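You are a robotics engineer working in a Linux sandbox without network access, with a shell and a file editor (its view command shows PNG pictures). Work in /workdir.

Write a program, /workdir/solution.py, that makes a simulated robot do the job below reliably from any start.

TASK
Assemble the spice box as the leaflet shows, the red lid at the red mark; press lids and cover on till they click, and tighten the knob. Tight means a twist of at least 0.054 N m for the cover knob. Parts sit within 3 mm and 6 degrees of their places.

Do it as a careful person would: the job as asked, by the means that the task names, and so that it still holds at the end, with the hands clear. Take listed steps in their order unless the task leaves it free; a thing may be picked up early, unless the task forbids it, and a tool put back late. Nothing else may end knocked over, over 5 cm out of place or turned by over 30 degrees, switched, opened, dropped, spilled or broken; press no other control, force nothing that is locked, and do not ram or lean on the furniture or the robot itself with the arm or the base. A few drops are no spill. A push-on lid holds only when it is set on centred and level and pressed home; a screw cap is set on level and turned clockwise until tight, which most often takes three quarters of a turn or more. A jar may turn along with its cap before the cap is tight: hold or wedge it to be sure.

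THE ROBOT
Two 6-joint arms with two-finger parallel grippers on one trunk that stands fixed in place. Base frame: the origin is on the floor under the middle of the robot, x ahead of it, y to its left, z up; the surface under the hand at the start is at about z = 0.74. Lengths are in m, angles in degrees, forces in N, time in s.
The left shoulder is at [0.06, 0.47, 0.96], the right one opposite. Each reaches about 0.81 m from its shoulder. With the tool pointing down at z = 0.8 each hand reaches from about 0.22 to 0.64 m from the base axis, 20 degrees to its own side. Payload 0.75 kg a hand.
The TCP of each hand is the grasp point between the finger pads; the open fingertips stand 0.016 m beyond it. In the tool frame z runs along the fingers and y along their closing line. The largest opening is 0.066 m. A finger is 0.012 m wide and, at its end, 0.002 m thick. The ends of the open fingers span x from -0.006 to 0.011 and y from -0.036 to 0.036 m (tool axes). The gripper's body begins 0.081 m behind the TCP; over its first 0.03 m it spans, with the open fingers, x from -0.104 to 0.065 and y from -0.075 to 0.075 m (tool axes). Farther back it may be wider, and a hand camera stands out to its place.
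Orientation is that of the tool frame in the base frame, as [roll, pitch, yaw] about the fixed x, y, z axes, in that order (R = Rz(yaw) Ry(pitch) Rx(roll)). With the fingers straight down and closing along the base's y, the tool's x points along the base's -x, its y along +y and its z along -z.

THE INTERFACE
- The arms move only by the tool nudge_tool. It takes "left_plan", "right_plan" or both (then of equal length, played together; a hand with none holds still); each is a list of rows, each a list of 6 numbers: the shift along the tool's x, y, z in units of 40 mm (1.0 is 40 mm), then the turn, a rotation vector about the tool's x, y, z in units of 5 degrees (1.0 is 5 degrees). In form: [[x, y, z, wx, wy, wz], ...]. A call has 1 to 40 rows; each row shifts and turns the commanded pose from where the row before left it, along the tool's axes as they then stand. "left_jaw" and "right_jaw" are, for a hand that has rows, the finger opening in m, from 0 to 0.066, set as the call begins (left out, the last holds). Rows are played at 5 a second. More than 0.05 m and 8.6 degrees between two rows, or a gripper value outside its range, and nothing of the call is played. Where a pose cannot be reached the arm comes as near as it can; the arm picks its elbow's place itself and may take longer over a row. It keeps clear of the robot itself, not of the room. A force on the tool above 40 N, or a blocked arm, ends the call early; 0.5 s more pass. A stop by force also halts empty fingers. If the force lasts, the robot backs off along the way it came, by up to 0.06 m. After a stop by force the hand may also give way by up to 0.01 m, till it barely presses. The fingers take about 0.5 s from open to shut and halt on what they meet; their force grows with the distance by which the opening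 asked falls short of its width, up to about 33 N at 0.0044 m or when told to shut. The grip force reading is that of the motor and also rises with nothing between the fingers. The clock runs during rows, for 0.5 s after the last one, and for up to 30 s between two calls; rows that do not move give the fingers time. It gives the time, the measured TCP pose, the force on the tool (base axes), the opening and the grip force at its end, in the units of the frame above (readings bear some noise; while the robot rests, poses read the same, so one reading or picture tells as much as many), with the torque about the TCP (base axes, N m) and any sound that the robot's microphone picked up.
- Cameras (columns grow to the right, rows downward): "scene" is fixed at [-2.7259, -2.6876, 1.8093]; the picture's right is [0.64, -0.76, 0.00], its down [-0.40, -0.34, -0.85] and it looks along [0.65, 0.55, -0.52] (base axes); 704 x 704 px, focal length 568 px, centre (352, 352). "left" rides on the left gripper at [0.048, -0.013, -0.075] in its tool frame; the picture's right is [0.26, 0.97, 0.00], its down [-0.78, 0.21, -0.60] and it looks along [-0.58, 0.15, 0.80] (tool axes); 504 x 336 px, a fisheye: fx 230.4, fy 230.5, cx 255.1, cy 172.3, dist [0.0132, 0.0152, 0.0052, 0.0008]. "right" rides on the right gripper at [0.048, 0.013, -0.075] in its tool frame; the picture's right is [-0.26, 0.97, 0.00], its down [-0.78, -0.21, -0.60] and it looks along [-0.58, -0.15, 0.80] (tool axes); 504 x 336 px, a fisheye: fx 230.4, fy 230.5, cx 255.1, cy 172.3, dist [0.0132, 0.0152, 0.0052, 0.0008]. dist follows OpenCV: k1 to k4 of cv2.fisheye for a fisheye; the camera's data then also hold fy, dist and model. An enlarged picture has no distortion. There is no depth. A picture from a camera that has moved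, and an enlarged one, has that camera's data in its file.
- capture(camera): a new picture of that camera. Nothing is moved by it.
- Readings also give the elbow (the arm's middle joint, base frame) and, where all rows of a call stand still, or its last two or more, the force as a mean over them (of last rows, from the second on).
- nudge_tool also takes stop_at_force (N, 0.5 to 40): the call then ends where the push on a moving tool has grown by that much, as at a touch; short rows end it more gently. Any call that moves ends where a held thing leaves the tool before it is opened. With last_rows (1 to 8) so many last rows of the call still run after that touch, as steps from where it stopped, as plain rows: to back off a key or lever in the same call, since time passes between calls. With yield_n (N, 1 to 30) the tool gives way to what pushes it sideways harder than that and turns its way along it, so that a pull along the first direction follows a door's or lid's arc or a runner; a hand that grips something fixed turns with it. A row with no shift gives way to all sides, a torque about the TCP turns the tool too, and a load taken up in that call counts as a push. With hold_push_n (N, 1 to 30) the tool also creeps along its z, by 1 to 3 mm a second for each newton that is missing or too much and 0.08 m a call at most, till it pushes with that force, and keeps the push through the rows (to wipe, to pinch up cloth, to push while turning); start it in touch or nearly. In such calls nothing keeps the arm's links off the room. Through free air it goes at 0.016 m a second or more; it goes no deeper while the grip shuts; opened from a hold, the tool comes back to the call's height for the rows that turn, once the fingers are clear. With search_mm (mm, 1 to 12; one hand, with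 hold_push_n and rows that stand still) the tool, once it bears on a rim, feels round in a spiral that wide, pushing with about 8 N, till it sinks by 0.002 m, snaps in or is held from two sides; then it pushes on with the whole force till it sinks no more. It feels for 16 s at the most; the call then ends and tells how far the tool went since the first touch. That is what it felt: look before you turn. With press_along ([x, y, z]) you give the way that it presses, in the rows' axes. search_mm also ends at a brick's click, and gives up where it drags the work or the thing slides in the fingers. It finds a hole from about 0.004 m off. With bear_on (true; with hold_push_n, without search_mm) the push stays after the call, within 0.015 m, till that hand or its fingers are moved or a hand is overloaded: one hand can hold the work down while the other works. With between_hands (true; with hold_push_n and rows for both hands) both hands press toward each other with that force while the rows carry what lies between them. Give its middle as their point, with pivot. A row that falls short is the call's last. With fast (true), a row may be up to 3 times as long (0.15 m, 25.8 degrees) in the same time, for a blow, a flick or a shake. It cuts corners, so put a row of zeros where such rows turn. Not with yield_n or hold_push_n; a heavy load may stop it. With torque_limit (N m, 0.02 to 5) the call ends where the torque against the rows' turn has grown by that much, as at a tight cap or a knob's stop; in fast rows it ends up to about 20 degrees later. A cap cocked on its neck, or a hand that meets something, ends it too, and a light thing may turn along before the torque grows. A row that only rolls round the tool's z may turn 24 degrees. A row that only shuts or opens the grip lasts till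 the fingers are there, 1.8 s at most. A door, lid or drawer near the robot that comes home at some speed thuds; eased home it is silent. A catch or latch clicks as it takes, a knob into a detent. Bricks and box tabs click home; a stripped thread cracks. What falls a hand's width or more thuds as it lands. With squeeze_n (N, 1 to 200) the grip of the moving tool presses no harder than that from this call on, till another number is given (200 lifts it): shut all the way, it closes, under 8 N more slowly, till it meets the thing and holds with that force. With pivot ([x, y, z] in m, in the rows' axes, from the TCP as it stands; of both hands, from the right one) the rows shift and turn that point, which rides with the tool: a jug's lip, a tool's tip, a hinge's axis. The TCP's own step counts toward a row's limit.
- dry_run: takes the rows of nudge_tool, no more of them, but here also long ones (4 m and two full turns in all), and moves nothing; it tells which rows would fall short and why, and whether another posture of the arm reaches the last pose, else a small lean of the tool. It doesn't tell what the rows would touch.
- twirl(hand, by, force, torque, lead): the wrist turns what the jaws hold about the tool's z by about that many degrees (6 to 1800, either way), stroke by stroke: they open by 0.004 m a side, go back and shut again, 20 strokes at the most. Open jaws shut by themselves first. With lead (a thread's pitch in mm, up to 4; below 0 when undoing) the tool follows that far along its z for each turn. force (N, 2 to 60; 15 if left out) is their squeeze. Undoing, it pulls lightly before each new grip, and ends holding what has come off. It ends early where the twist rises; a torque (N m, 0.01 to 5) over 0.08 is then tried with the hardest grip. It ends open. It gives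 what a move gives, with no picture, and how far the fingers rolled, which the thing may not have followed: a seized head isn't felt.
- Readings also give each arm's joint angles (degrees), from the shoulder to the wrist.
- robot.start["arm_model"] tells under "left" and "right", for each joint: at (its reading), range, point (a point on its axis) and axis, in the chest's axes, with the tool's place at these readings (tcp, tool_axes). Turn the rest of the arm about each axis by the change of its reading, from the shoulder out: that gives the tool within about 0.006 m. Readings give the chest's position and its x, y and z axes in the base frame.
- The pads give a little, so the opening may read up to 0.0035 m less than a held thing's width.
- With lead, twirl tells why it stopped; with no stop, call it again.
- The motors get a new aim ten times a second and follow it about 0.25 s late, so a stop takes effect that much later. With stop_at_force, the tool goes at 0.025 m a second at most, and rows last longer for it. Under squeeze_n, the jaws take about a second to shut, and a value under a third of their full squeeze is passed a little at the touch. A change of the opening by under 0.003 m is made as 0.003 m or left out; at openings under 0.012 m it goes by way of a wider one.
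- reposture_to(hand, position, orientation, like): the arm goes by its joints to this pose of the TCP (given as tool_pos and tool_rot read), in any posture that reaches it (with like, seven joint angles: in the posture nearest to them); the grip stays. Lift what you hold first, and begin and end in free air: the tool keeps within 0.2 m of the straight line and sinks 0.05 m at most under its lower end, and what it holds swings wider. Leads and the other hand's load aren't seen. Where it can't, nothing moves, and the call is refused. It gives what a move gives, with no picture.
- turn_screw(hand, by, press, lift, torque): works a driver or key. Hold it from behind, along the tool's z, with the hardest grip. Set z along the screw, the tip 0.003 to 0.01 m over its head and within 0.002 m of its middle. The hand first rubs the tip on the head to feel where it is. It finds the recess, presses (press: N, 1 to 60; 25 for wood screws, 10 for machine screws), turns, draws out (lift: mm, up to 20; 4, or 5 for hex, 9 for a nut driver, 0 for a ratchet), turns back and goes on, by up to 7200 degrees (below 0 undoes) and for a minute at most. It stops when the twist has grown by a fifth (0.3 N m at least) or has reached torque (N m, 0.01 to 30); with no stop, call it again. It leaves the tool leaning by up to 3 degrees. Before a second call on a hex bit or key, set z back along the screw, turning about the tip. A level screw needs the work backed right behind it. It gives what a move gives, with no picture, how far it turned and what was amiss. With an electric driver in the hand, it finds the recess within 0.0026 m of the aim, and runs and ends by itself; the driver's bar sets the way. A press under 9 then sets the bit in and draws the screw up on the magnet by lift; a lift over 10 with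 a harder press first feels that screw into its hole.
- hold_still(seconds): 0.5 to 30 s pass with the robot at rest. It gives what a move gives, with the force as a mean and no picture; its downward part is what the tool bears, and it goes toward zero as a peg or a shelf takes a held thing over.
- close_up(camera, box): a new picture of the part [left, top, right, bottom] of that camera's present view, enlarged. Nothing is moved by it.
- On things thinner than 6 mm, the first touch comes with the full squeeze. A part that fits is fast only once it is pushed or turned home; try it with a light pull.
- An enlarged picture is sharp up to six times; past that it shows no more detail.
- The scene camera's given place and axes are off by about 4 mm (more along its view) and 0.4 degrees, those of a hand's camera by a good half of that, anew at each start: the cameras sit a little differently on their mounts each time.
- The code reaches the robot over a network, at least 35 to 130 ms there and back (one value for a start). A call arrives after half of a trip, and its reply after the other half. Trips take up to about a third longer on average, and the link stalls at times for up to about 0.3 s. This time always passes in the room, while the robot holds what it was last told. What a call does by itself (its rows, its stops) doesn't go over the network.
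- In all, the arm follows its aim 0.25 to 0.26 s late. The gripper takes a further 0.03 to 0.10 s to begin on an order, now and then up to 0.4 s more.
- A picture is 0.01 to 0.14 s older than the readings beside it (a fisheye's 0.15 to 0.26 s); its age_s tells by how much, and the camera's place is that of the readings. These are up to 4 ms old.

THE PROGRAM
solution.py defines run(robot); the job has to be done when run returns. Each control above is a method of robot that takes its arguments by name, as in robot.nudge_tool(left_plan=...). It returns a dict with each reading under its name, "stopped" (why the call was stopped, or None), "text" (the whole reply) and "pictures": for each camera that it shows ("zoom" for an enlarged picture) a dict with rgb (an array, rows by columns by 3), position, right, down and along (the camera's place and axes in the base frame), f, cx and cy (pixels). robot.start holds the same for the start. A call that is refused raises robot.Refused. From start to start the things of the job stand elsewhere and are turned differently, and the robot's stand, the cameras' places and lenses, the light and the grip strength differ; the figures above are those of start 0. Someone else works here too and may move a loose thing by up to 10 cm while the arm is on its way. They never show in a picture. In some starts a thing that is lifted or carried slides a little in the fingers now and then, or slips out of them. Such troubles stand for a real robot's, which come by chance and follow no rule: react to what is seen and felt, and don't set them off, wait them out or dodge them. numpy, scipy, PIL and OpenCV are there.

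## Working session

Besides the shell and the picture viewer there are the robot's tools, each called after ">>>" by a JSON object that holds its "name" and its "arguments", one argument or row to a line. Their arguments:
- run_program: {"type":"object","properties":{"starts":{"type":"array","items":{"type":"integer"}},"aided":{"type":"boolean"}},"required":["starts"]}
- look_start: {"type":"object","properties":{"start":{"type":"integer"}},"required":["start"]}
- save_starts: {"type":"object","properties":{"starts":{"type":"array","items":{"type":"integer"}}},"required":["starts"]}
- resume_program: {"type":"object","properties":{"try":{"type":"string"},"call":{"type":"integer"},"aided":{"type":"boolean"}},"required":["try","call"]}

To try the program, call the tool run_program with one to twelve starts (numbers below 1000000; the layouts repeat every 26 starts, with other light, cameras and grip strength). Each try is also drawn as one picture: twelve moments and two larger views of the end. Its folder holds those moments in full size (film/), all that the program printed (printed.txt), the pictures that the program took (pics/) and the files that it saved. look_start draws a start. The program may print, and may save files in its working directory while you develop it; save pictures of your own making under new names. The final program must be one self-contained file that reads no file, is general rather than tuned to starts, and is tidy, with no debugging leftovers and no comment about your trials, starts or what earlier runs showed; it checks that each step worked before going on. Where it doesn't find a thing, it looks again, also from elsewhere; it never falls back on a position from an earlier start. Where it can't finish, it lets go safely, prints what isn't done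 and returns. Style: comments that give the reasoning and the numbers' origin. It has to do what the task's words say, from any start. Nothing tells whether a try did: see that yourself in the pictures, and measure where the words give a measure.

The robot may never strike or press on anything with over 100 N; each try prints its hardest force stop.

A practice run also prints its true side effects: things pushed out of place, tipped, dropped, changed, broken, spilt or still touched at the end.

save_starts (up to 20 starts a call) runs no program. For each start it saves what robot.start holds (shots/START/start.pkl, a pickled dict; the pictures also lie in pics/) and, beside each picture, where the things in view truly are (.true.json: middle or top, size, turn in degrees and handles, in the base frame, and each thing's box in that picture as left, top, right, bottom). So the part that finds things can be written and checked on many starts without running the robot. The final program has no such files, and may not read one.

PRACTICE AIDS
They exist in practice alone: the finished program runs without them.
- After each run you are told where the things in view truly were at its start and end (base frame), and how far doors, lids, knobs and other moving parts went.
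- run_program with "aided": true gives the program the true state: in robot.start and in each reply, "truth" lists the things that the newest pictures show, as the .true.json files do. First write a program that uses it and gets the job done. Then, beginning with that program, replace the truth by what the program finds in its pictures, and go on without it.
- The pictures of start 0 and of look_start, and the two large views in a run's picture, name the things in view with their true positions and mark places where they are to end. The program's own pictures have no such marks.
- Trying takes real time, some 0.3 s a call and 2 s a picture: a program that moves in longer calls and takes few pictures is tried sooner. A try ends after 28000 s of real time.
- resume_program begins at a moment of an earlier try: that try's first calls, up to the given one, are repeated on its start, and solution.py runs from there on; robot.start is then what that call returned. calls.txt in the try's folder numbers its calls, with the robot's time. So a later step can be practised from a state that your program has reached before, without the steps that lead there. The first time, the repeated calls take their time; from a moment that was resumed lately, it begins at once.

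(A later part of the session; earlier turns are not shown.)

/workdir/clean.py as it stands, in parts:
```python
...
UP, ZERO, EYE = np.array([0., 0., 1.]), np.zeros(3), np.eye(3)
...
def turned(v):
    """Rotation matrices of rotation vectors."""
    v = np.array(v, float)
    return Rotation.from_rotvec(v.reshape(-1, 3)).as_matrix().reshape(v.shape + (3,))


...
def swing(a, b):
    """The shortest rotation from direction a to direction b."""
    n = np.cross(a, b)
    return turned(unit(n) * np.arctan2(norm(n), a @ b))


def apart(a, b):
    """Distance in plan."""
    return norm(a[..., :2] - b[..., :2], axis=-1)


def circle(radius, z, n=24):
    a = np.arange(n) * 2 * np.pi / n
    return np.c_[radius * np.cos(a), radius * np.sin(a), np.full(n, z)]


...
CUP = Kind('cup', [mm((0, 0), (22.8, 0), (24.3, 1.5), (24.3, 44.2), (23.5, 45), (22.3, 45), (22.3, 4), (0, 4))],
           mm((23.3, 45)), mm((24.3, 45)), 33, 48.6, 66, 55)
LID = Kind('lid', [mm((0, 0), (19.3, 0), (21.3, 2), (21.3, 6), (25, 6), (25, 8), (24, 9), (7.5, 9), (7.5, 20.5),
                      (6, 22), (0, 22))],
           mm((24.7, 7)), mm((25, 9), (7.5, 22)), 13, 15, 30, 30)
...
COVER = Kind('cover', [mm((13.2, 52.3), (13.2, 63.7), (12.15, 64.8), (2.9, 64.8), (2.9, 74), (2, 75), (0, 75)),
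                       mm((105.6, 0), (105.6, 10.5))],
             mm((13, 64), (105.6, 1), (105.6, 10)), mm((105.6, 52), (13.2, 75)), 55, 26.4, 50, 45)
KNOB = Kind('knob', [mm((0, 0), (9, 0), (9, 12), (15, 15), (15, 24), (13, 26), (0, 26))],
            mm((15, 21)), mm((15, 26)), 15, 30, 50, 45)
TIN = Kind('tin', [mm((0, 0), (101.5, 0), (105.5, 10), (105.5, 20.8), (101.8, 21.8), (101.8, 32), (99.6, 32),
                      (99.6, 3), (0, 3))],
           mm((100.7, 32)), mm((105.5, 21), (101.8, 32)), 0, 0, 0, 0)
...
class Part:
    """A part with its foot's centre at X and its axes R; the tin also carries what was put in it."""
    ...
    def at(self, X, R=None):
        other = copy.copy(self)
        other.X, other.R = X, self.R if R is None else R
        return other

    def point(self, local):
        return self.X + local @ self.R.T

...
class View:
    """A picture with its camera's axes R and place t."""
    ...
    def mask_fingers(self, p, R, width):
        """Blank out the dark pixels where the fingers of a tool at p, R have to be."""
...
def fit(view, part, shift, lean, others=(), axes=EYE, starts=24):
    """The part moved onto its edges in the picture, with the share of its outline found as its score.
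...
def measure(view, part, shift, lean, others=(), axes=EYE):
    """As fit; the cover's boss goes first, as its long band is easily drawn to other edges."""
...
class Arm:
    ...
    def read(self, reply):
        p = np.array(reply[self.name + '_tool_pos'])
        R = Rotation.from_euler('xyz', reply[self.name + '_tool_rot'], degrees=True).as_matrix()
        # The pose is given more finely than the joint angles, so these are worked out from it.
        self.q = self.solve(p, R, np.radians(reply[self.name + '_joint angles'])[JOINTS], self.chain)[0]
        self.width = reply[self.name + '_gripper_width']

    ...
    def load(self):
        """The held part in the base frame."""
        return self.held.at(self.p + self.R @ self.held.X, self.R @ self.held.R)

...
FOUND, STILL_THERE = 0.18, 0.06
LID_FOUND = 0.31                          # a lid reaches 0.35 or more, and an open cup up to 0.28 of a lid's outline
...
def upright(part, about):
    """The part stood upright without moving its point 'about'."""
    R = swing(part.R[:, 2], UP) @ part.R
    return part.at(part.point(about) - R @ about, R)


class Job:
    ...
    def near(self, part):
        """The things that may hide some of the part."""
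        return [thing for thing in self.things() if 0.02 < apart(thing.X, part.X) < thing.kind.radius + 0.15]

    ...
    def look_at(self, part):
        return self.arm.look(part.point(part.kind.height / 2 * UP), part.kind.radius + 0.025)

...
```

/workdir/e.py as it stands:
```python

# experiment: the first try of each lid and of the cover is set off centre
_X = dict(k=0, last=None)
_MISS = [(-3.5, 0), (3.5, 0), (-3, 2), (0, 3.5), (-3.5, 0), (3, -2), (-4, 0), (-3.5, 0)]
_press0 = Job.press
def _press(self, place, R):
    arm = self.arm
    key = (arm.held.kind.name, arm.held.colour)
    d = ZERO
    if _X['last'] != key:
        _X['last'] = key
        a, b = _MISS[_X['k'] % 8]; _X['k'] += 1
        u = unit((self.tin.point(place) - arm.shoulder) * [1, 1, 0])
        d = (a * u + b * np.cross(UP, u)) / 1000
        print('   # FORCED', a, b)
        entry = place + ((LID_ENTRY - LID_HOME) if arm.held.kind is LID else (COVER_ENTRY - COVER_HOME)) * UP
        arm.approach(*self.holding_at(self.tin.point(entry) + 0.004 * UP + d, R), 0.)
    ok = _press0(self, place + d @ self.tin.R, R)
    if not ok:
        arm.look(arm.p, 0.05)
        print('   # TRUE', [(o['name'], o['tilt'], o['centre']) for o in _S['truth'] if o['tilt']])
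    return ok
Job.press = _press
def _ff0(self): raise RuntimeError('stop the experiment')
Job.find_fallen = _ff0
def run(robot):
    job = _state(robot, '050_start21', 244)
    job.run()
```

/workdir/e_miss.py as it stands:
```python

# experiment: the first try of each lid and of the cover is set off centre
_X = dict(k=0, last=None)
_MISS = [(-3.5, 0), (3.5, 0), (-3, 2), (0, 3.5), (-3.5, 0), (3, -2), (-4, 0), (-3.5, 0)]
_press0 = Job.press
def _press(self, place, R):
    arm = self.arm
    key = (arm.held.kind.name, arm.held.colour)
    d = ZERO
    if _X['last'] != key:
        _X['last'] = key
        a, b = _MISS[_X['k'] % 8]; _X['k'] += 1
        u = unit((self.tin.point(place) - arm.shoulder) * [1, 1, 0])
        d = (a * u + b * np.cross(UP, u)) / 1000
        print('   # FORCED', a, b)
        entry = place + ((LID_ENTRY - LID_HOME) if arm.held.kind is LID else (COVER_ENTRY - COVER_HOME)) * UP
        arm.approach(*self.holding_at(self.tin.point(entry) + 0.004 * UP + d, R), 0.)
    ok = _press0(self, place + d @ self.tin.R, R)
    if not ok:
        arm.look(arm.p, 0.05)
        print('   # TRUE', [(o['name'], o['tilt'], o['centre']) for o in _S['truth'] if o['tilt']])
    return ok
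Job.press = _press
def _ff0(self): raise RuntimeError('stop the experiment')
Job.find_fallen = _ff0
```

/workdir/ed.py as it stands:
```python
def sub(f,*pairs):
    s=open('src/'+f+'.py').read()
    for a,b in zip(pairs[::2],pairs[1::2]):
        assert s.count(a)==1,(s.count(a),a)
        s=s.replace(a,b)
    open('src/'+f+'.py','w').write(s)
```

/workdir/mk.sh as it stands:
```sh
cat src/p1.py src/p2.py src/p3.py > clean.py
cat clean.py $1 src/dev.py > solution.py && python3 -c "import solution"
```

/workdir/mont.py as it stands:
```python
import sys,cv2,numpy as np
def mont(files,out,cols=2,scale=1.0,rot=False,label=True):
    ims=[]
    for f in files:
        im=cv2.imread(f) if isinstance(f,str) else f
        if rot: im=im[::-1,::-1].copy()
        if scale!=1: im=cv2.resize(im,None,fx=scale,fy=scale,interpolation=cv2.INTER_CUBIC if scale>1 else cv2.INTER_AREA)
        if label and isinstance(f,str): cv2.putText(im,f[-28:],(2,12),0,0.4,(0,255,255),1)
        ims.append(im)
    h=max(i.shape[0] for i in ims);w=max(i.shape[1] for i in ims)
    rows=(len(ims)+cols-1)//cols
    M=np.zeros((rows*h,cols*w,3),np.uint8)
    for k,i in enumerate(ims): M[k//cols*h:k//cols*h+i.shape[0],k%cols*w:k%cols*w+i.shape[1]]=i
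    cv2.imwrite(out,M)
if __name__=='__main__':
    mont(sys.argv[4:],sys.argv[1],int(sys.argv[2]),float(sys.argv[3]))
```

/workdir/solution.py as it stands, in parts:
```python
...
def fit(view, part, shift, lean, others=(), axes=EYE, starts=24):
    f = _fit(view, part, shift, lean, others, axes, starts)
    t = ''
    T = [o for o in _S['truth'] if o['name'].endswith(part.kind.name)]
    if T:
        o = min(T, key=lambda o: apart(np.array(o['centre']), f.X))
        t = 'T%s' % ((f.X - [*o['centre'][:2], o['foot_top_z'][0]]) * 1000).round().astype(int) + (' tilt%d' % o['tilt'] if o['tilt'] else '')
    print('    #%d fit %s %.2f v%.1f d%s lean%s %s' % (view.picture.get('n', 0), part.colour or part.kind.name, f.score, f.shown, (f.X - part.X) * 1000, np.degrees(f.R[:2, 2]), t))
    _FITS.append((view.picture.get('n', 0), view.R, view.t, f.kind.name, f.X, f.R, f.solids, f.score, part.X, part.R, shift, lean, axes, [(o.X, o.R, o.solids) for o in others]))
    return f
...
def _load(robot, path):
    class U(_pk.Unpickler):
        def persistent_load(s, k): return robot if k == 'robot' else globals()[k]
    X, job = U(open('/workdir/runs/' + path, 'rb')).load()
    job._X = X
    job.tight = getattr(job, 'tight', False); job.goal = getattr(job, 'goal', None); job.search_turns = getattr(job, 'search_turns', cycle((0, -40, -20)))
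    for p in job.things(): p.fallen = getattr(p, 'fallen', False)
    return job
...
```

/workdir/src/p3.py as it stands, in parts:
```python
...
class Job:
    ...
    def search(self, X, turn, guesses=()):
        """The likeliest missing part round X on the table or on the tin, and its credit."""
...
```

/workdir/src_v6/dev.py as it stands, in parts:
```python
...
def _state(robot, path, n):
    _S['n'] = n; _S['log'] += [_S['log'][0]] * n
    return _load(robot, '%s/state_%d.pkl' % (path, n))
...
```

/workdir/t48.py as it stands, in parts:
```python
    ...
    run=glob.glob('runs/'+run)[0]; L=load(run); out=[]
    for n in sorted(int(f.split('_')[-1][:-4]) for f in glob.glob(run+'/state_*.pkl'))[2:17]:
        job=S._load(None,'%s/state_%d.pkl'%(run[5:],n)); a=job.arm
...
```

```bash
cd /workdir && cat ov.py; python3 - <<'EOF'
import glob,re,numpy as np
# how far off is each run's close-range estimate of the tin / parts?
out=[]
for f in sorted(glob.glob('runs/04[0-7]_*/out.txt')+glob.glob('runs/05*/out.txt')+glob.glob('runs/03[5-9]_*/out.txt')):
    L=open(f).read().split('\n'); ds=[]; es=[]
    for a,b in zip(L,L[1:]):
        if a.startswith('  picked') and 'fit tin' in b:
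            ds.append(np.linalg.norm([float(x) for x in re.search(r' d\[(.*?)\]',b).group(1).split()]))
        if a.startswith('PLAN') and ' fit ' in b:
            es.append(np.linalg.norm([float(x) for x in re.search(r' d\[(.*?)\]',b).group(1).split()]))
    if ds: out.append((f[5:17],round(max(ds),1),round(max(es),1)))
print(out)
EOF
```

```text
import sys,pickle,glob
from clean import *
from dv import load
from mont import mont
def shots(run):
    d=glob.glob('runs/'+run+'*')[0];return load(d),pickle.load(open(d+'/fits.pkl','rb'))
def draw(L,F,n,s=1):
    v=View(list(L[n][2]['pictures'].values())[0]);im=cv2.resize(v.rgb[:,:,::-1],None,fx=s,fy=s,interpolation=cv2.INTER_CUBIC)
    fs=[f for f in F if f[0]==n]
    for k,f in enumerate(fs[-3:]):
        v.R,v.t=f[1],f[2];p=Part(CUP,f[4],f[5]);p.solids=f[6];others=[]
        for X,R,so in f[13]: o=Part(CUP,X,R);o.solids=so;others.append(o)
        P,T,_=visible_edges(v,p,others)
        for u in v.pixel(P): cv2.circle(im,(int(((u[0]+.5)*s-.5)*16),int(((u[1]+.5)*s-.5)*16)),8,[(0,255,0),(255,0,255),(0,255,255)][k],-1,cv2.LINE_AA,4)
    im=im[::-1,::-1].copy();cv2.putText(im,'#%d '%n+' '.join('%s %.2f'%(f[3],f[7]) for f in fs[-3:]),(4,14),0,.5,(0,255,255),1);return im
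if __name__=='__main__':
    L,F=shots(sys.argv[1]);ns=[int(a) for a in sys.argv[2:]]
    mont([draw(L,F,n) for n in ns],'v/a.jpg',min(3,len(ns)))
[('035_start10/', np.float64(7.2), np.float64(10.7)), ('035_start11/', np.float64(3.7), np.float64(4.1)), ('035_start13/', np.float64(8.1), np.float64(8.7)), ('035_start26/', np.float64(10.4), np.float64(4.9)), ('035_start27/', np.float64(9.6), np.float64(4.5)), ('035_start28/', np.float64(8.8), np.float64(8.0)), ('035_start30/', np.float64(4.0), np.float64(10.9)), ('035_start8/o', np.float64(1.5), np.float64(2.1)), ('035_start9/o', np.float64(5.1), np.float64(10.0)), ('041_start31/', np.float64(4.8), np.float64(7.7)), ('041_start34/', np.float64(4.7), np.float64(2.9)), ('041_start36/', np.float64(3.0), np.float64(5.3)), ('041_start38/', np.float64(6.9), np.float64(6.6)), ('041_start55/', np.float64(3.4), np.float64(4.3)), ('042_start57/', np.float64(6.5), np.float64(11.2)), ('042_start60/', np.float64(2.8), np.float64(3.2)), ('042_start62/', np.float64(10.7), np.float64(10.6)), ('042_start64/', np.float64(6.3), np.float64(5.8)), ('042_start81/', np.float64(10.3), np.float64(10.4)), ('043_start64/', np.float64(5.1), np.float64(4.6)), ('044_start52/', np.float64(7.6), np.float64(3.4)), ('044_start53/', np.float64(3.0), np.float64(5.8)), ('044_start54/', np.float64(8.0), np.float64(7.5)), ('044_start58/', np.float64(7.3), np.float64(10.2)), ('045_start58/', np.float64(3.0), np.float64(1.7)), ('046_start54/', np.float64(3.9), np.float64(7.1)), ('047_start78/', np.float64(2.5), np.float64(4.5)), ('047_start79/', np.float64(4.0), np.float64(5.9)), ('047_start82/', np.float64(6.0), np.float64(5.1)), ('047_start85/', np.float64(4.3), np.float64(6.3)), ('047_start89/', np.float64(4.5), np.float64(3.5)), ('050_start21/', np.float64(3.1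), np.float64(4.6)), ('050_start47/', np.float64(4.8), np.float64(4.5)), ('050_start73/', np.float64(5.5), np.float64(4.4)), ('055_start21/', np.float64(2.1), np.float64(2.2)), ('056_start21/', np.float64(2.8), np.float64(4.7)), ('057_start106', np.float64(8.0), np.float64(8.7)), ('057_start108', np.float64(4.4), np.float64(4.5)), ('057_start114', np.float64(11.5), np.float64(11.9)), ('057_start122', np.float64(11.4), np.float64(13.9)), ('057_start99/', np.float64(4.3), np.float64(4.6))]
```

```bash
cd /workdir && cat dv.py; cat > t57.py <<'EOF'
import sys,pickle,glob,os,time
import solution as S
from clean import *
from dv import load
K={k.name:k for k in (CUP,LID,COVER,KNOB,TIN)}
def rebuild(d):
    L,F=load(d),pickle.load(open(d+'/fits.pkl','rb'))
    st=sorted(glob.glob(d+'/state_*.pkl'),key=lambda f:int(f.split('_')[-1][:-4]))[-1]
    job=S._load(None,st[5:])
    def view(f):
        n=f[0]; v=View(list(L[n][2]['pictures'].values())[0]); v.R,v.t=f[1],f[2]
        arm=[a for a in job.arms if a.name==L[n][1]['camera']][0]
        R=v.R@arm.wide.R.T; p=v.t-R@arm.camera_t
        w=[L[k][2][arm.name+'_gripper_width'] for k in range(n,-1,-1) if arm.name+'_gripper_width' in L[k][2]][0]
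        v.mask_fingers(p,R,w); return v
    return L,F,view
def parts(f):
    p=Part(K[f[3]],f[8],f[9]); p.solids=f[6]; others=[]
    for X,R,so in f[13]: o=Part(CUP,X,R); o.solids=so; others.append(o)
    return p,others
def truth(L,n,name,X):
    T=[o for o in L[n][2].get('truth',[]) if o['name'].endswith(name)]
    if not T: return None
    o=min(T,key=lambda o:apart(np.array(o['centre']),X)); return ((X-[*o['centre'][:2],o['foot_top_z'][0]])*1000).round().astype(int)
if __name__=='__main__':
  for d in sys.argv[1:]:
    d=d.rstrip('/')
    try: L,F,view=rebuild(d)
    except Exception as e: print(d,'skip',repr(e)[:60]); continue
    for f in F:
        sh=np.broadcast_to(f[10],3)
        first=(f[3]!='tin' and sh[0]==5) or (f[3]=='tin' and sh[0]==4 and np.broadcast_to(f[11],3)[2]==2)
        if first and f[7]<0.18 and f[3]!='cover' and f[0]:
            v=view(f); p,others=parts(f); t=time.time()
            r=[fit(v,p.at(p.X+dd),f[10],f[11],others) for dd in circle(2*sh[0]/1000,0,6)]
            b=max(r,key=lambda q:q.score)
            print(d[5:],f[0],f[3],'was %.2f'%f[7],truth(L,f[0],f[3],f[4]),'ring %.2f'%b.score,truth(L,f[0],f[3],b.X),((b.X-p.X)*1000).round(),'%.1fs'%(time.time()-t),flush=True)
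EOF
python3 t57.py runs/057_* runs/050_* runs/047_* runs/042_* runs/041_* 2>&1 | tail -60
```

```text
import numpy as np, cv2, pickle
from scipy.spatial.transform import Rotation as Rot
np.set_printoptions(suppress=True,linewidth=160,precision=4)
def load(d):
    L=pickle.load(open(d+'/log.pkl' if d.startswith('runs') else __import__('glob').glob('runs/'+d+'*')[0]+'/log.pkl','rb'))
    for n,k,r in L:
        for c,p in r['pictures'].items():
            if 'png' in p: p['rgb']=cv2.imdecode(p['png'],1)[:,:,::-1].copy()
    return L
def camR(p):
    M=np.array([p['right'],p['down'],p['along']]).T
    u,s,v=np.linalg.svd(M);return u@v
def proj(p,X):
    X=np.asarray(X,float)
    if 'dist' in p:
        r=np.hypot(X[...,0],X[...,1])+1e-12;t=np.arctan2(r,X[...,2]);k=p['dist'];t2=t*t
        d=t*(1+t2*(k[0]+t2*(k[1]+t2*(k[2]+t2*k[3]))))/r
        return np.stack([p['cx']-.5+p['f']*d*X[...,0],p['cy']-.5+p['fy']*d*X[...,1]],-1)
    return np.stack([p['cx']-.5+p['f']*X[...,0]/X[...,2],p['cy']-.5+p['f']*X[...,1]/X[...,2]],-1)
def circ(c,r,n=72):
    a=np.linspace(0,2*np.pi,n,endpoint=False)
    return np.array(c)+r*np.stack([np.cos(a),np.sin(a),0*a],1)
def draw(im,p,R,t,X,col,s=1):
    uv=proj(p,(X-t)@R)
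    for u in uv:
        if abs(u).max()<5000: cv2.circle(im,(int(round(((u[0]+.5)*s-.5)*16)),int(round(((u[1]+.5)*s-.5)*16))),10,col,-1,cv2.LINE_AA,4)
057_start106 396 knob was 0.08 None ring 0.34 None [-5.0000  6.0000 -2.0000] 0.4s
057_start114 107 cup was 0.15 [-5 -8 -1] ring 0.26 [-7 -9  2] [-6.0000 -7.0000  2.0000] 0.6s
057_start114 247 lid was 0.01 [ 4 10  0] ring 0.54 [ 4 -8 -1] [  6.0000 -11.0000  -1.0000] 0.6s
057_start114 302 tin was 0.04 [-1  1 -3] ring 0.21 [ 8 -9  4] [11.0000 -8.0000  3.0000] 0.9s
057_start114 438 lid was 0.02 [-11 -57   1] ring 0.02 [-12 -55   2] [-2.0000 13.0000  2.0000] 0.6s
057_start122 137 cup was 0.14 [12 12 -3] ring 0.25 [10 12  0] [ 8.0000 10.0000  0.0000] 0.6s
057_start122 159 cup was 0.05 [-3  5  2] ring 0.33 [ 2  9 -2] [ 6.0000 16.0000 -2.0000] 0.6s
057_start122 206 cup was 0.13 [ 3  2 -5] ring 0.32 [ 1  3 -1] [ 5.0000 11.0000 -1.0000] 0.6s
057_start122 256 cup was 0.13 [ 1  2 -3] ring 0.37 [0 1 1] [4.0000 7.0000 1.0000] 0.6s
047_start78 117 cup was 0.01 [-28 -51   2] ring 0.02 [-35 -46   1] [-3.0000  6.0000  1.0000] 0.6s
042_start57 178 cup was 0.01 [ 20 -54   2] ring 0.01 [ 15 -55   1] [-7.0000  9.0000  1.0000] 0.7s
042_start62 416 knob was 0.10 None ring 0.36 None [-6.0000  1.0000 -1.0000] 0.3s
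042_start62 450 knob was 0.15 None ring 0.34 None [-7.0000 -2.0000 -1.0000] 0.3s
042_start81 120 tin was 0.14 [-7  5 -1] ring 0.28 [-6  9 -3] [-7.0000  9.0000 -3.0000] 0.6s
042_start81 203 cup was 0.01 [22 70 -4] ring 0.02 [25 75 -7] [-1.0000  7.0000 -7.0000] 0.6s
041_start36 131 cup was 0.02 [-57 -45   4] ring 0.03 [-51 -33   1] [ 5.0000 16.0000  1.0000] 0.6s
```

```bash
cd /workdir && cat > t58.py <<'EOF'
from t57 import *
for d in sys.argv[1:]:
    d=d.rstrip('/'); L,F,view=rebuild(d); n=0; low=[]
    for f in F:
        sh=np.broadcast_to(f[10],3)
        if f[3]=='tin' and len(f[13])==1 and f[0]:
            n+=1
            if f[7]<0.18:
                v=view(f); p,others=parts(f)
                b=max([fit(v,p.at(p.X+dd),f[10],f[11],others) for dd in circle(2*sh[0]/1000,0,6)],key=lambda q:q.score)
                low.append(f[7])
                if b.score>0.18: print(d[5:],f[0],'doubt',sh[0],'was %.2f'%f[7],'ring %.2f'%b.score,'jump',((b.X-f[4])*1000).round(1),flush=True)
    print(d,n,'low',len(low),np.round(sorted(low)[:6],2))
EOF
cat > t59.py <<'EOF'
from t57 import *
for d in sys.argv[1:]:
    d=d.rstrip('/'); L,F,view=rebuild(d)
    for f in F:
        if f[3] in('lid','cover') and np.broadcast_to(f[10],3)[1]==0.25 and (f[3]=='lid' or len(f[6])==1):
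            T=[o for o in L[f[0]][2].get('truth',[]) if o['name'].endswith(f[3]) and o['tilt']>2]
            if not T or f[3]=='cover': continue
            v=view(f); p,others=parts(f); s='%s %d true %d was %.2f lean %.1f |'%(d[5:],f[0],T[0]['tilt'],f[7],np.degrees(np.arccos(f[5][2,2])))
            for sh,sw,st in ((3,3,24),(4,7,24),(5,8,24),(4,7,64)):
                b=fit(v,p,(sh,.25,sh),(.2,sw,.2),others,f[12],st)
                s+=' %.2f %.1f |'%(b.score,np.degrees(np.arccos(b.R[2,2])))
            print(s)
EOF
python3 t58.py runs/057_* runs/047_* 2>&1 | tail -40; python3 t59.py runs/057_start114 runs/056_start21
```

```text
runs/057_start106 76 low 0 []
runs/057_start108 78 low 0 []
057_start114 302 doubt 4 was 0.04 ring 0.21 jump [ 9.5000 -9.9000  6.2000]
runs/057_start114 83 low 1 [0.0400]
runs/057_start122 81 low 0 []
runs/057_start99 73 low 0 []
runs/047_start78 77 low 1 [0.1700]
runs/047_start79 79 low 0 []
runs/047_start82 81 low 0 []
runs/047_start85 66 low 0 []
runs/047_start89 80 low 0 []
057_start114 370 true 8 was 0.22 lean 0.9 | 0.23 0.8 | 0.24 1.0 | 0.24 0.9 | 0.23 0.9 |
057_start114 372 true 9 was 0.22 lean 0.9 | 0.22 0.3 | 0.22 0.4 | 0.22 0.6 | 0.22 0.6 |
057_start114 374 true 9 was 0.18 lean 3.0 | 0.18 3.1 | 0.17 3.3 | 0.17 3.1 | 0.17 3.3 |
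057_start114 380 true 7 was 0.20 lean 3.3 | 0.20 3.1 | 0.20 3.1 | 0.20 3.2 | 0.20 3.1 |
057_start114 382 true 8 was 0.22 lean 1.1 | 0.20 1.5 | 0.21 1.5 | 0.20 1.6 | 0.21 1.6 |
057_start114 388 true 4 was 0.44 lean 4.0 | 0.43 3.9 | 0.43 4.0 | 0.14 5.6 | 0.43 4.0 |
056_start21 266 true 3 was 0.34 lean 1.3 | 0.33 1.3 | 0.33 1.2 | 0.33 1.2 | 0.33 1.2 |
056_start21 430 true 4 was 0.50 lean 4.1 | 0.49 4.1 | 0.50 4.3 | 0.50 4.3 | 0.50 4.3 |
056_start21 503 true 10 was 0.14 lean 4.2 | 0.13 4.0 | 0.14 4.3 | 0.09 9.8 | 0.14 4.3 |
056_start21 505 true 14 was 0.17 lean 5.5 | 0.16 5.5 | 0.09 20.4 | 0.10 20.1 | 0.09 20.4 |
056_start21 507 true 9 was 0.44 lean 8.4 | 0.43 8.4 | 0.16 0.3 | 0.16 0.4 | 0.16 0.2 |
056_start21 544 true 7 was 0.41 lean 6.9 | 0.37 6.8 | 0.38 6.9 | 0.39 6.9 | 0.38 6.9 |
056_start21 583 true 8 was 0.52 lean 7.6 | 0.51 7.7 | 0.51 7.7 | 0.52 7.8 | 0.51 7.7 |
```

```bash
cd /workdir && python3 ov.py 057_start114 361 370 372 374 382 388
```

```text
(no output)
```

View /workdir/v/a.jpg

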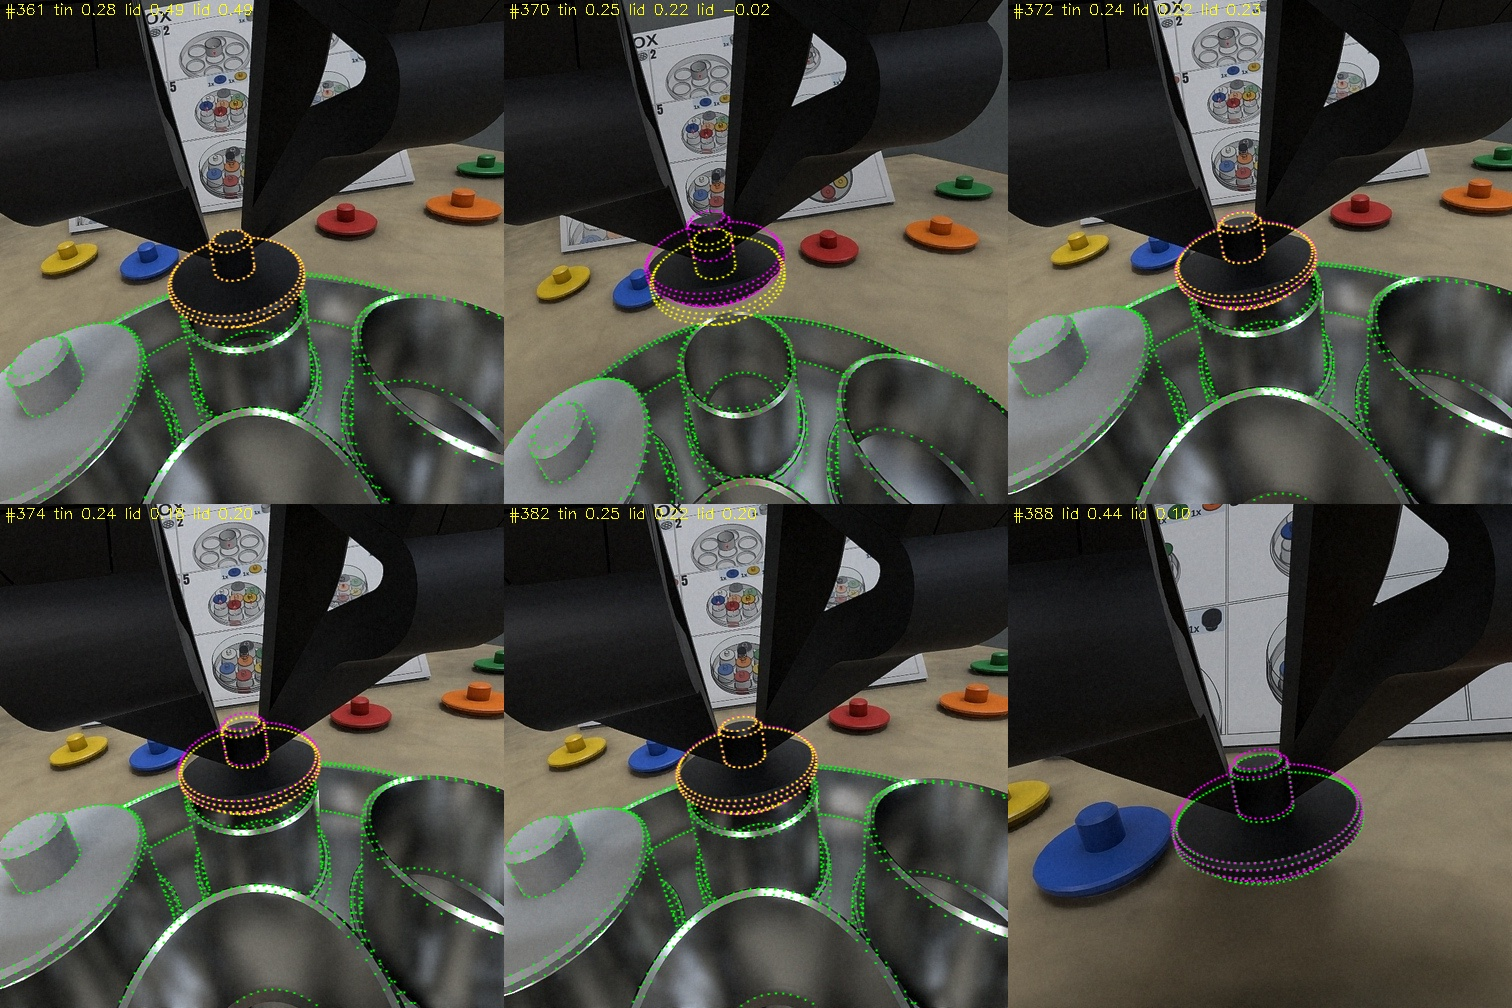

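```bash
cd /workdir && cat > t59.py <<'EOF'
from t57 import *
for d in sys.argv[1:]:
    d=d.rstrip('/'); L,F,view=rebuild(d)
    for f in F:
        if f[3] in('lid',) and np.broadcast_to(f[10],3)[1]==0.25:
            T=[o for o in L[f[0]][2].get('truth',[]) if o['name'].endswith(f[3]) and o['tilt']>2]
            if not T: continue
            v=view(f); p,others=parts(f); s='%s %d true %d was %.2f lean %.1f |'%(d[5:],f[0],T[0]['tilt'],f[7],np.degrees(np.arccos(f[5][2,2])))
            for sw in (-12,-8,-4,4,8,12):
                R=turned(np.radians(sw)*f[12][:,1])@f[5]; g=LID.grip*UP
                q=p.at(f[4]+f[5]@g-R@g,R)
                b=fit(v,q,(2,.25,2),(.2,1.5,.2),others,f[12])
                s+=' %.2f %.1f |'%(b.score,np.degrees(np.arccos(b.R[2,2])))
            print(s)
EOF
python3 t59.py runs/057_start114 runs/056_start21
python3 - <<'EOF'
import glob,pickle,numpy as np
for k in ('lid','cup','knob','cover'):
    s=[f[7] for d in glob.glob('runs/057_*')+glob.glob('runs/047_*')+glob.glob('runs/050_*') for f in pickle.load(open(d+'/fits.pkl','rb')) if f[3]==k and np.broadcast_to(f[10],3)[1]==0.25]
    print(k,len(s),np.percentile(s,[0,2,5,10,25,50,90]).round(2))
EOF
```

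```text
057_start114 370 true 8 was 0.22 lean 0.9 | 0.15 11.5 | 0.17 6.0 | 0.18 5.5 | 0.39 7.5 | 0.40 7.7 | 0.40 7.8 |
057_start114 372 true 9 was 0.22 lean 0.9 | 0.12 12.7 | 0.15 6.2 | 0.22 1.2 | 0.37 8.1 | 0.38 8.2 | 0.38 8.4 |
057_start114 374 true 9 was 0.18 lean 3.0 | 0.11 18.4 | 0.13 10.5 | 0.17 3.7 | 0.18 2.6 | 0.37 8.5 | 0.37 8.7 |
057_start114 380 true 7 was 0.20 lean 3.3 | 0.12 15.1 | 0.19 6.6 | 0.19 4.4 | 0.30 4.8 | 0.31 5.2 | 0.41 6.9 |
057_start114 382 true 8 was 0.22 lean 1.1 | 0.11 12.4 | 0.12 11.4 | 0.20 2.3 | 0.39 7.2 | 0.39 7.4 | 0.40 7.6 |
057_start114 388 true 4 was 0.44 lean 4.0 | 0.14 5.6 | 0.42 3.8 | 0.42 3.9 | 0.43 4.1 | 0.43 4.2 | 0.18 11.7 |
056_start21 266 true 3 was 0.34 lean 1.3 | 0.25 4.0 | 0.44 2.1 | 0.45 2.1 | 0.45 2.1 | 0.44 2.1 | 0.17 11.6 |
056_start21 430 true 4 was 0.50 lean 4.1 | 0.38 3.0 | 0.40 2.7 | 0.48 3.7 | 0.49 4.9 | 0.48 5.6 | 0.29 10.7 |
056_start21 503 true 10 was 0.14 lean 4.2 | 0.13 10.9 | 0.13 10.2 | 0.14 4.8 | 0.16 1.2 | 0.44 9.7 | 0.44 9.8 |
056_start21 505 true 14 was 0.17 lean 5.5 | 0.11 7.0 | 0.11 0.4 | 0.14 2.1 | 0.40 13.8 | 0.40 13.9 | 0.40 14.0 |
056_start21 507 true 9 was 0.44 lean 8.4 | 0.16 2.5 | 0.42 8.2 | 0.42 8.3 | 0.42 8.6 | 0.42 8.5 | 0.13 17.2 |
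056_start21 544 true 7 was 0.41 lean 6.9 | 0.23 16.3 | 0.37 7.5 | 0.38 7.2 | 0.35 5.3 | 0.35 4.9 | 0.33 4.6 |
056_start21 583 true 8 was 0.52 lean 7.6 | 0.49 7.2 | 0.51 7.4 | 0.52 7.6 | 0.52 8.0 | 0.51 8.2 | 0.50 8.5 |
lid 376 [0.18 0.32 0.36 0.38 0.42 0.46 0.53]
cup 465 [0.19 0.21 0.24 0.26 0.28 0.31 0.35]
knob 80 [0.18 0.27 0.34 0.36 0.4  0.43 0.51]
cover 110 [0.39 0.41 0.42 0.43 0.46 0.5  0.58]
```

```bash
cd /workdir && PYTHONPATH=. python3 - <<'EOF'
from ed import sub
sub('p1',"""    def point(self, local):
        return self.X + local @ self.R.T
""",'''    def point(self, local):
        return self.X + local @ self.R.T

    def leaned(self, turn, about):
        """The part turned by a rotation matrix without moving its point 'about'."""
        return self.at(self.point(about) - turn @ self.R @ about, turn @ self.R)
''')
sub('p3','''    """The part stood upright without moving its point 'about'."""
    R = swing(part.R[:, 2], UP) @ part.R
    return part.at(part.point(about) - R @ about, R)
''','''    return part.leaned(swing(part.R[:, 2], UP), about)


def best_of(parts):
    return max(parts, key=lambda part: part.score, default=None)


def refind(view, part, shift, lean, others):
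    """As measure. A stretched arm may be 15 mm off, so after a poor fit the places round about are tried too."""
    found = measure(view, part, shift, lean, others)
    if found.score > FOUND:
        return found
    steps = circle(2 * np.max(shift) / 1000, 0, 6)
    other = best_of(measure(view, part.at(part.X + step), shift, lean, others) for step in steps)
    return other if other.score > FOUND else found
''',
"""        tin = max(guesses, key=lambda guess: guess.score, default=None)
""","""        tin = best_of(guesses)
""",
"""        found = measure(self.look_at(part), part, (shift, shift, min(shift, 3)), lean, self.near(part))
""","""        found = refind(self.look_at(part), part, (shift, shift, min(shift, 3)), lean, self.near(part))
""",
"""        known.score = measure(view, known, 0.01, 0.01, others).score
""","""        if kind is LID and part.score < LID_FOUND:                    # pressed askew, it is fitted to the wrong ring
            starts = [part.leaned(turn, kind.grip * UP) for turn in turned(np.outer(np.radians([-8, 8]), arm.R[:, 1]))]
            part = best_of([part] + [fit(view, start, (2, 0.25, 2), (0.2, 1.5, 0.2), others, arm.R) for start in starts])
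        known.score = measure(view, known, 0.01, 0.01, others).score
""",
"""        tin = fit(view, self.tin, doubt, (0.6, 0.6, doubt / 2), [self.arm.load()])
""","""        tin = refind(view, self.tin, doubt, (0.6, 0.6, doubt / 2), [self.arm.load()])
""",
"""            rest = upright(fit(view, rest, 4 if turn else doubt, (0.6, 0.6, yaw), [part]), home)
""","""            rest = upright(refind(view, rest, 4 if turn else doubt, (0.6, 0.6, yaw), [part]), home)
""")
sub('p3',"""            starts = [part.leaned(turn, kind.grip * UP) for turn in turned(np.outer(np.radians([-8, 8]), arm.R[:, 1]))]
            part = best_of([part] + [fit(view, start, (2, 0.25, 2), (0.2, 1.5, 0.2), others, arm.R) for start in starts])
""","""            starts = [part.leaned(turned(np.radians(lean) * arm.R[:, 1]), kind.grip * UP) for lean in (-8, 0, 8)]
            part = best_of(fit(view, start, (2, 0.25, 2), (0.2, 1.5, 0.2), others, arm.R) for start in starts)
""")
EOF
cp e_miss.py e.py; cat >> e.py <<'EOF'
def run(robot):
    job = _state(robot, '057_start114', 244)
    job.run()
EOF
sh mk.sh e.py; awk 'length>120' clean.py; ls runs/057_start114/state_244.pkl
```

```text
runs/057_start114/state_244.pkl
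```

>>> {"name": "resume_program", "arguments": {
  "try": "057_start114",
  "call": 244,
  "aided": true
}}

```text
start 114: the program ran to its end; ended at 1062 s after 344 calls; force stops 0; side effects: none; picture: runs/058_start114/film.png
truly, at the start (base frame, m): spice tin middle [0.441, -0.042, 0.756], turned -90.0 degrees; spice cup middle [0.319, 0.109, 0.762], turned -89.0 degrees; spice cup middle [0.335, 0.196, 0.762], turned -72.0 degrees; spice cup middle [0.478, 0.222, 0.762], turned -116.0 degrees; spice cup middle [0.448, 0.138, 0.762], turned -73.0 degrees; spice cup middle [0.533, 0.121, 0.762], turned 10.0 degrees; spice cup middle [0.47, 0.322, 0.762], turned 123.0 degrees; spice cup middle [0.364, 0.295, 0.762], turned 10.0 degrees; red cup lid middle [0.642, -0.14, 0.751], turned -79.0 degrees; yellow cup lid middle [0.643, 0.123, 0.751], turned -103.0 degrees; green cup lid middle [0.729, -0.336, 0.751], turned 88.0 degrees; black cup lid middle [0.602, -0.033, 0.751], turned -80.0 degrees; white cup lid middle [0.615, 0.323, 0.751], turned -54.0 degrees; blue cup lid middle [0.617, 0.036, 0.751], turned -90.0 degrees; orange cup lid middle [0.639, -0.238, 0.751], turned 27.0 degrees; clear cover middle [0.435, -0.279, 0.777], turned -92.0 degrees
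truly, at the end (base frame, m): spice tin middle [0.438, -0.043, 0.756], turned -94.0 degrees; spice cup middle [0.437, -0.043, 0.766], turned -114.0 degrees; spice cup middle [0.373, -0.038, 0.766], turned -89.0 degrees; spice cup middle [0.502, -0.048, 0.766], turned -86.0 degrees; spice cup middle [0.401, -0.096, 0.766], turned -65.0 degrees; spice cup middle [0.465, -0.1, 0.766], turned -42.0 degrees; spice cup middle [0.474, 0.01, 0.766], turned 70.0 degrees; spice cup middle [0.41, 0.015, 0.766], turned -27.0 degrees; red cup lid middle [0.373, -0.038, 0.794], turned -68.0 degrees; yellow cup lid middle [0.401, -0.096, 0.794], turned -139.0 degrees; green cup lid middle [0.465, -0.1, 0.794], turned 113.0 degrees; black cup lid middle [0.502, -0.048, 0.794], turned -76.0 degrees; white cup lid middle [0.474, 0.01, 0.794], turned -91.0 degrees; blue cup lid middle [0.41, 0.015, 0.794], turned -134.0 degrees; orange cup lid middle [0.437, -0.043, 0.794], turned 49.0 degrees; clear cover middle [0.438, -0.043, 0.798], turned -41.0 degrees
the black lid: a move was refused: row 1 steps farther than a row can; nothing moved
the cover: the cover is not to be seen where it was
The spice box is assembled.
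calls 587 cpu 40
```

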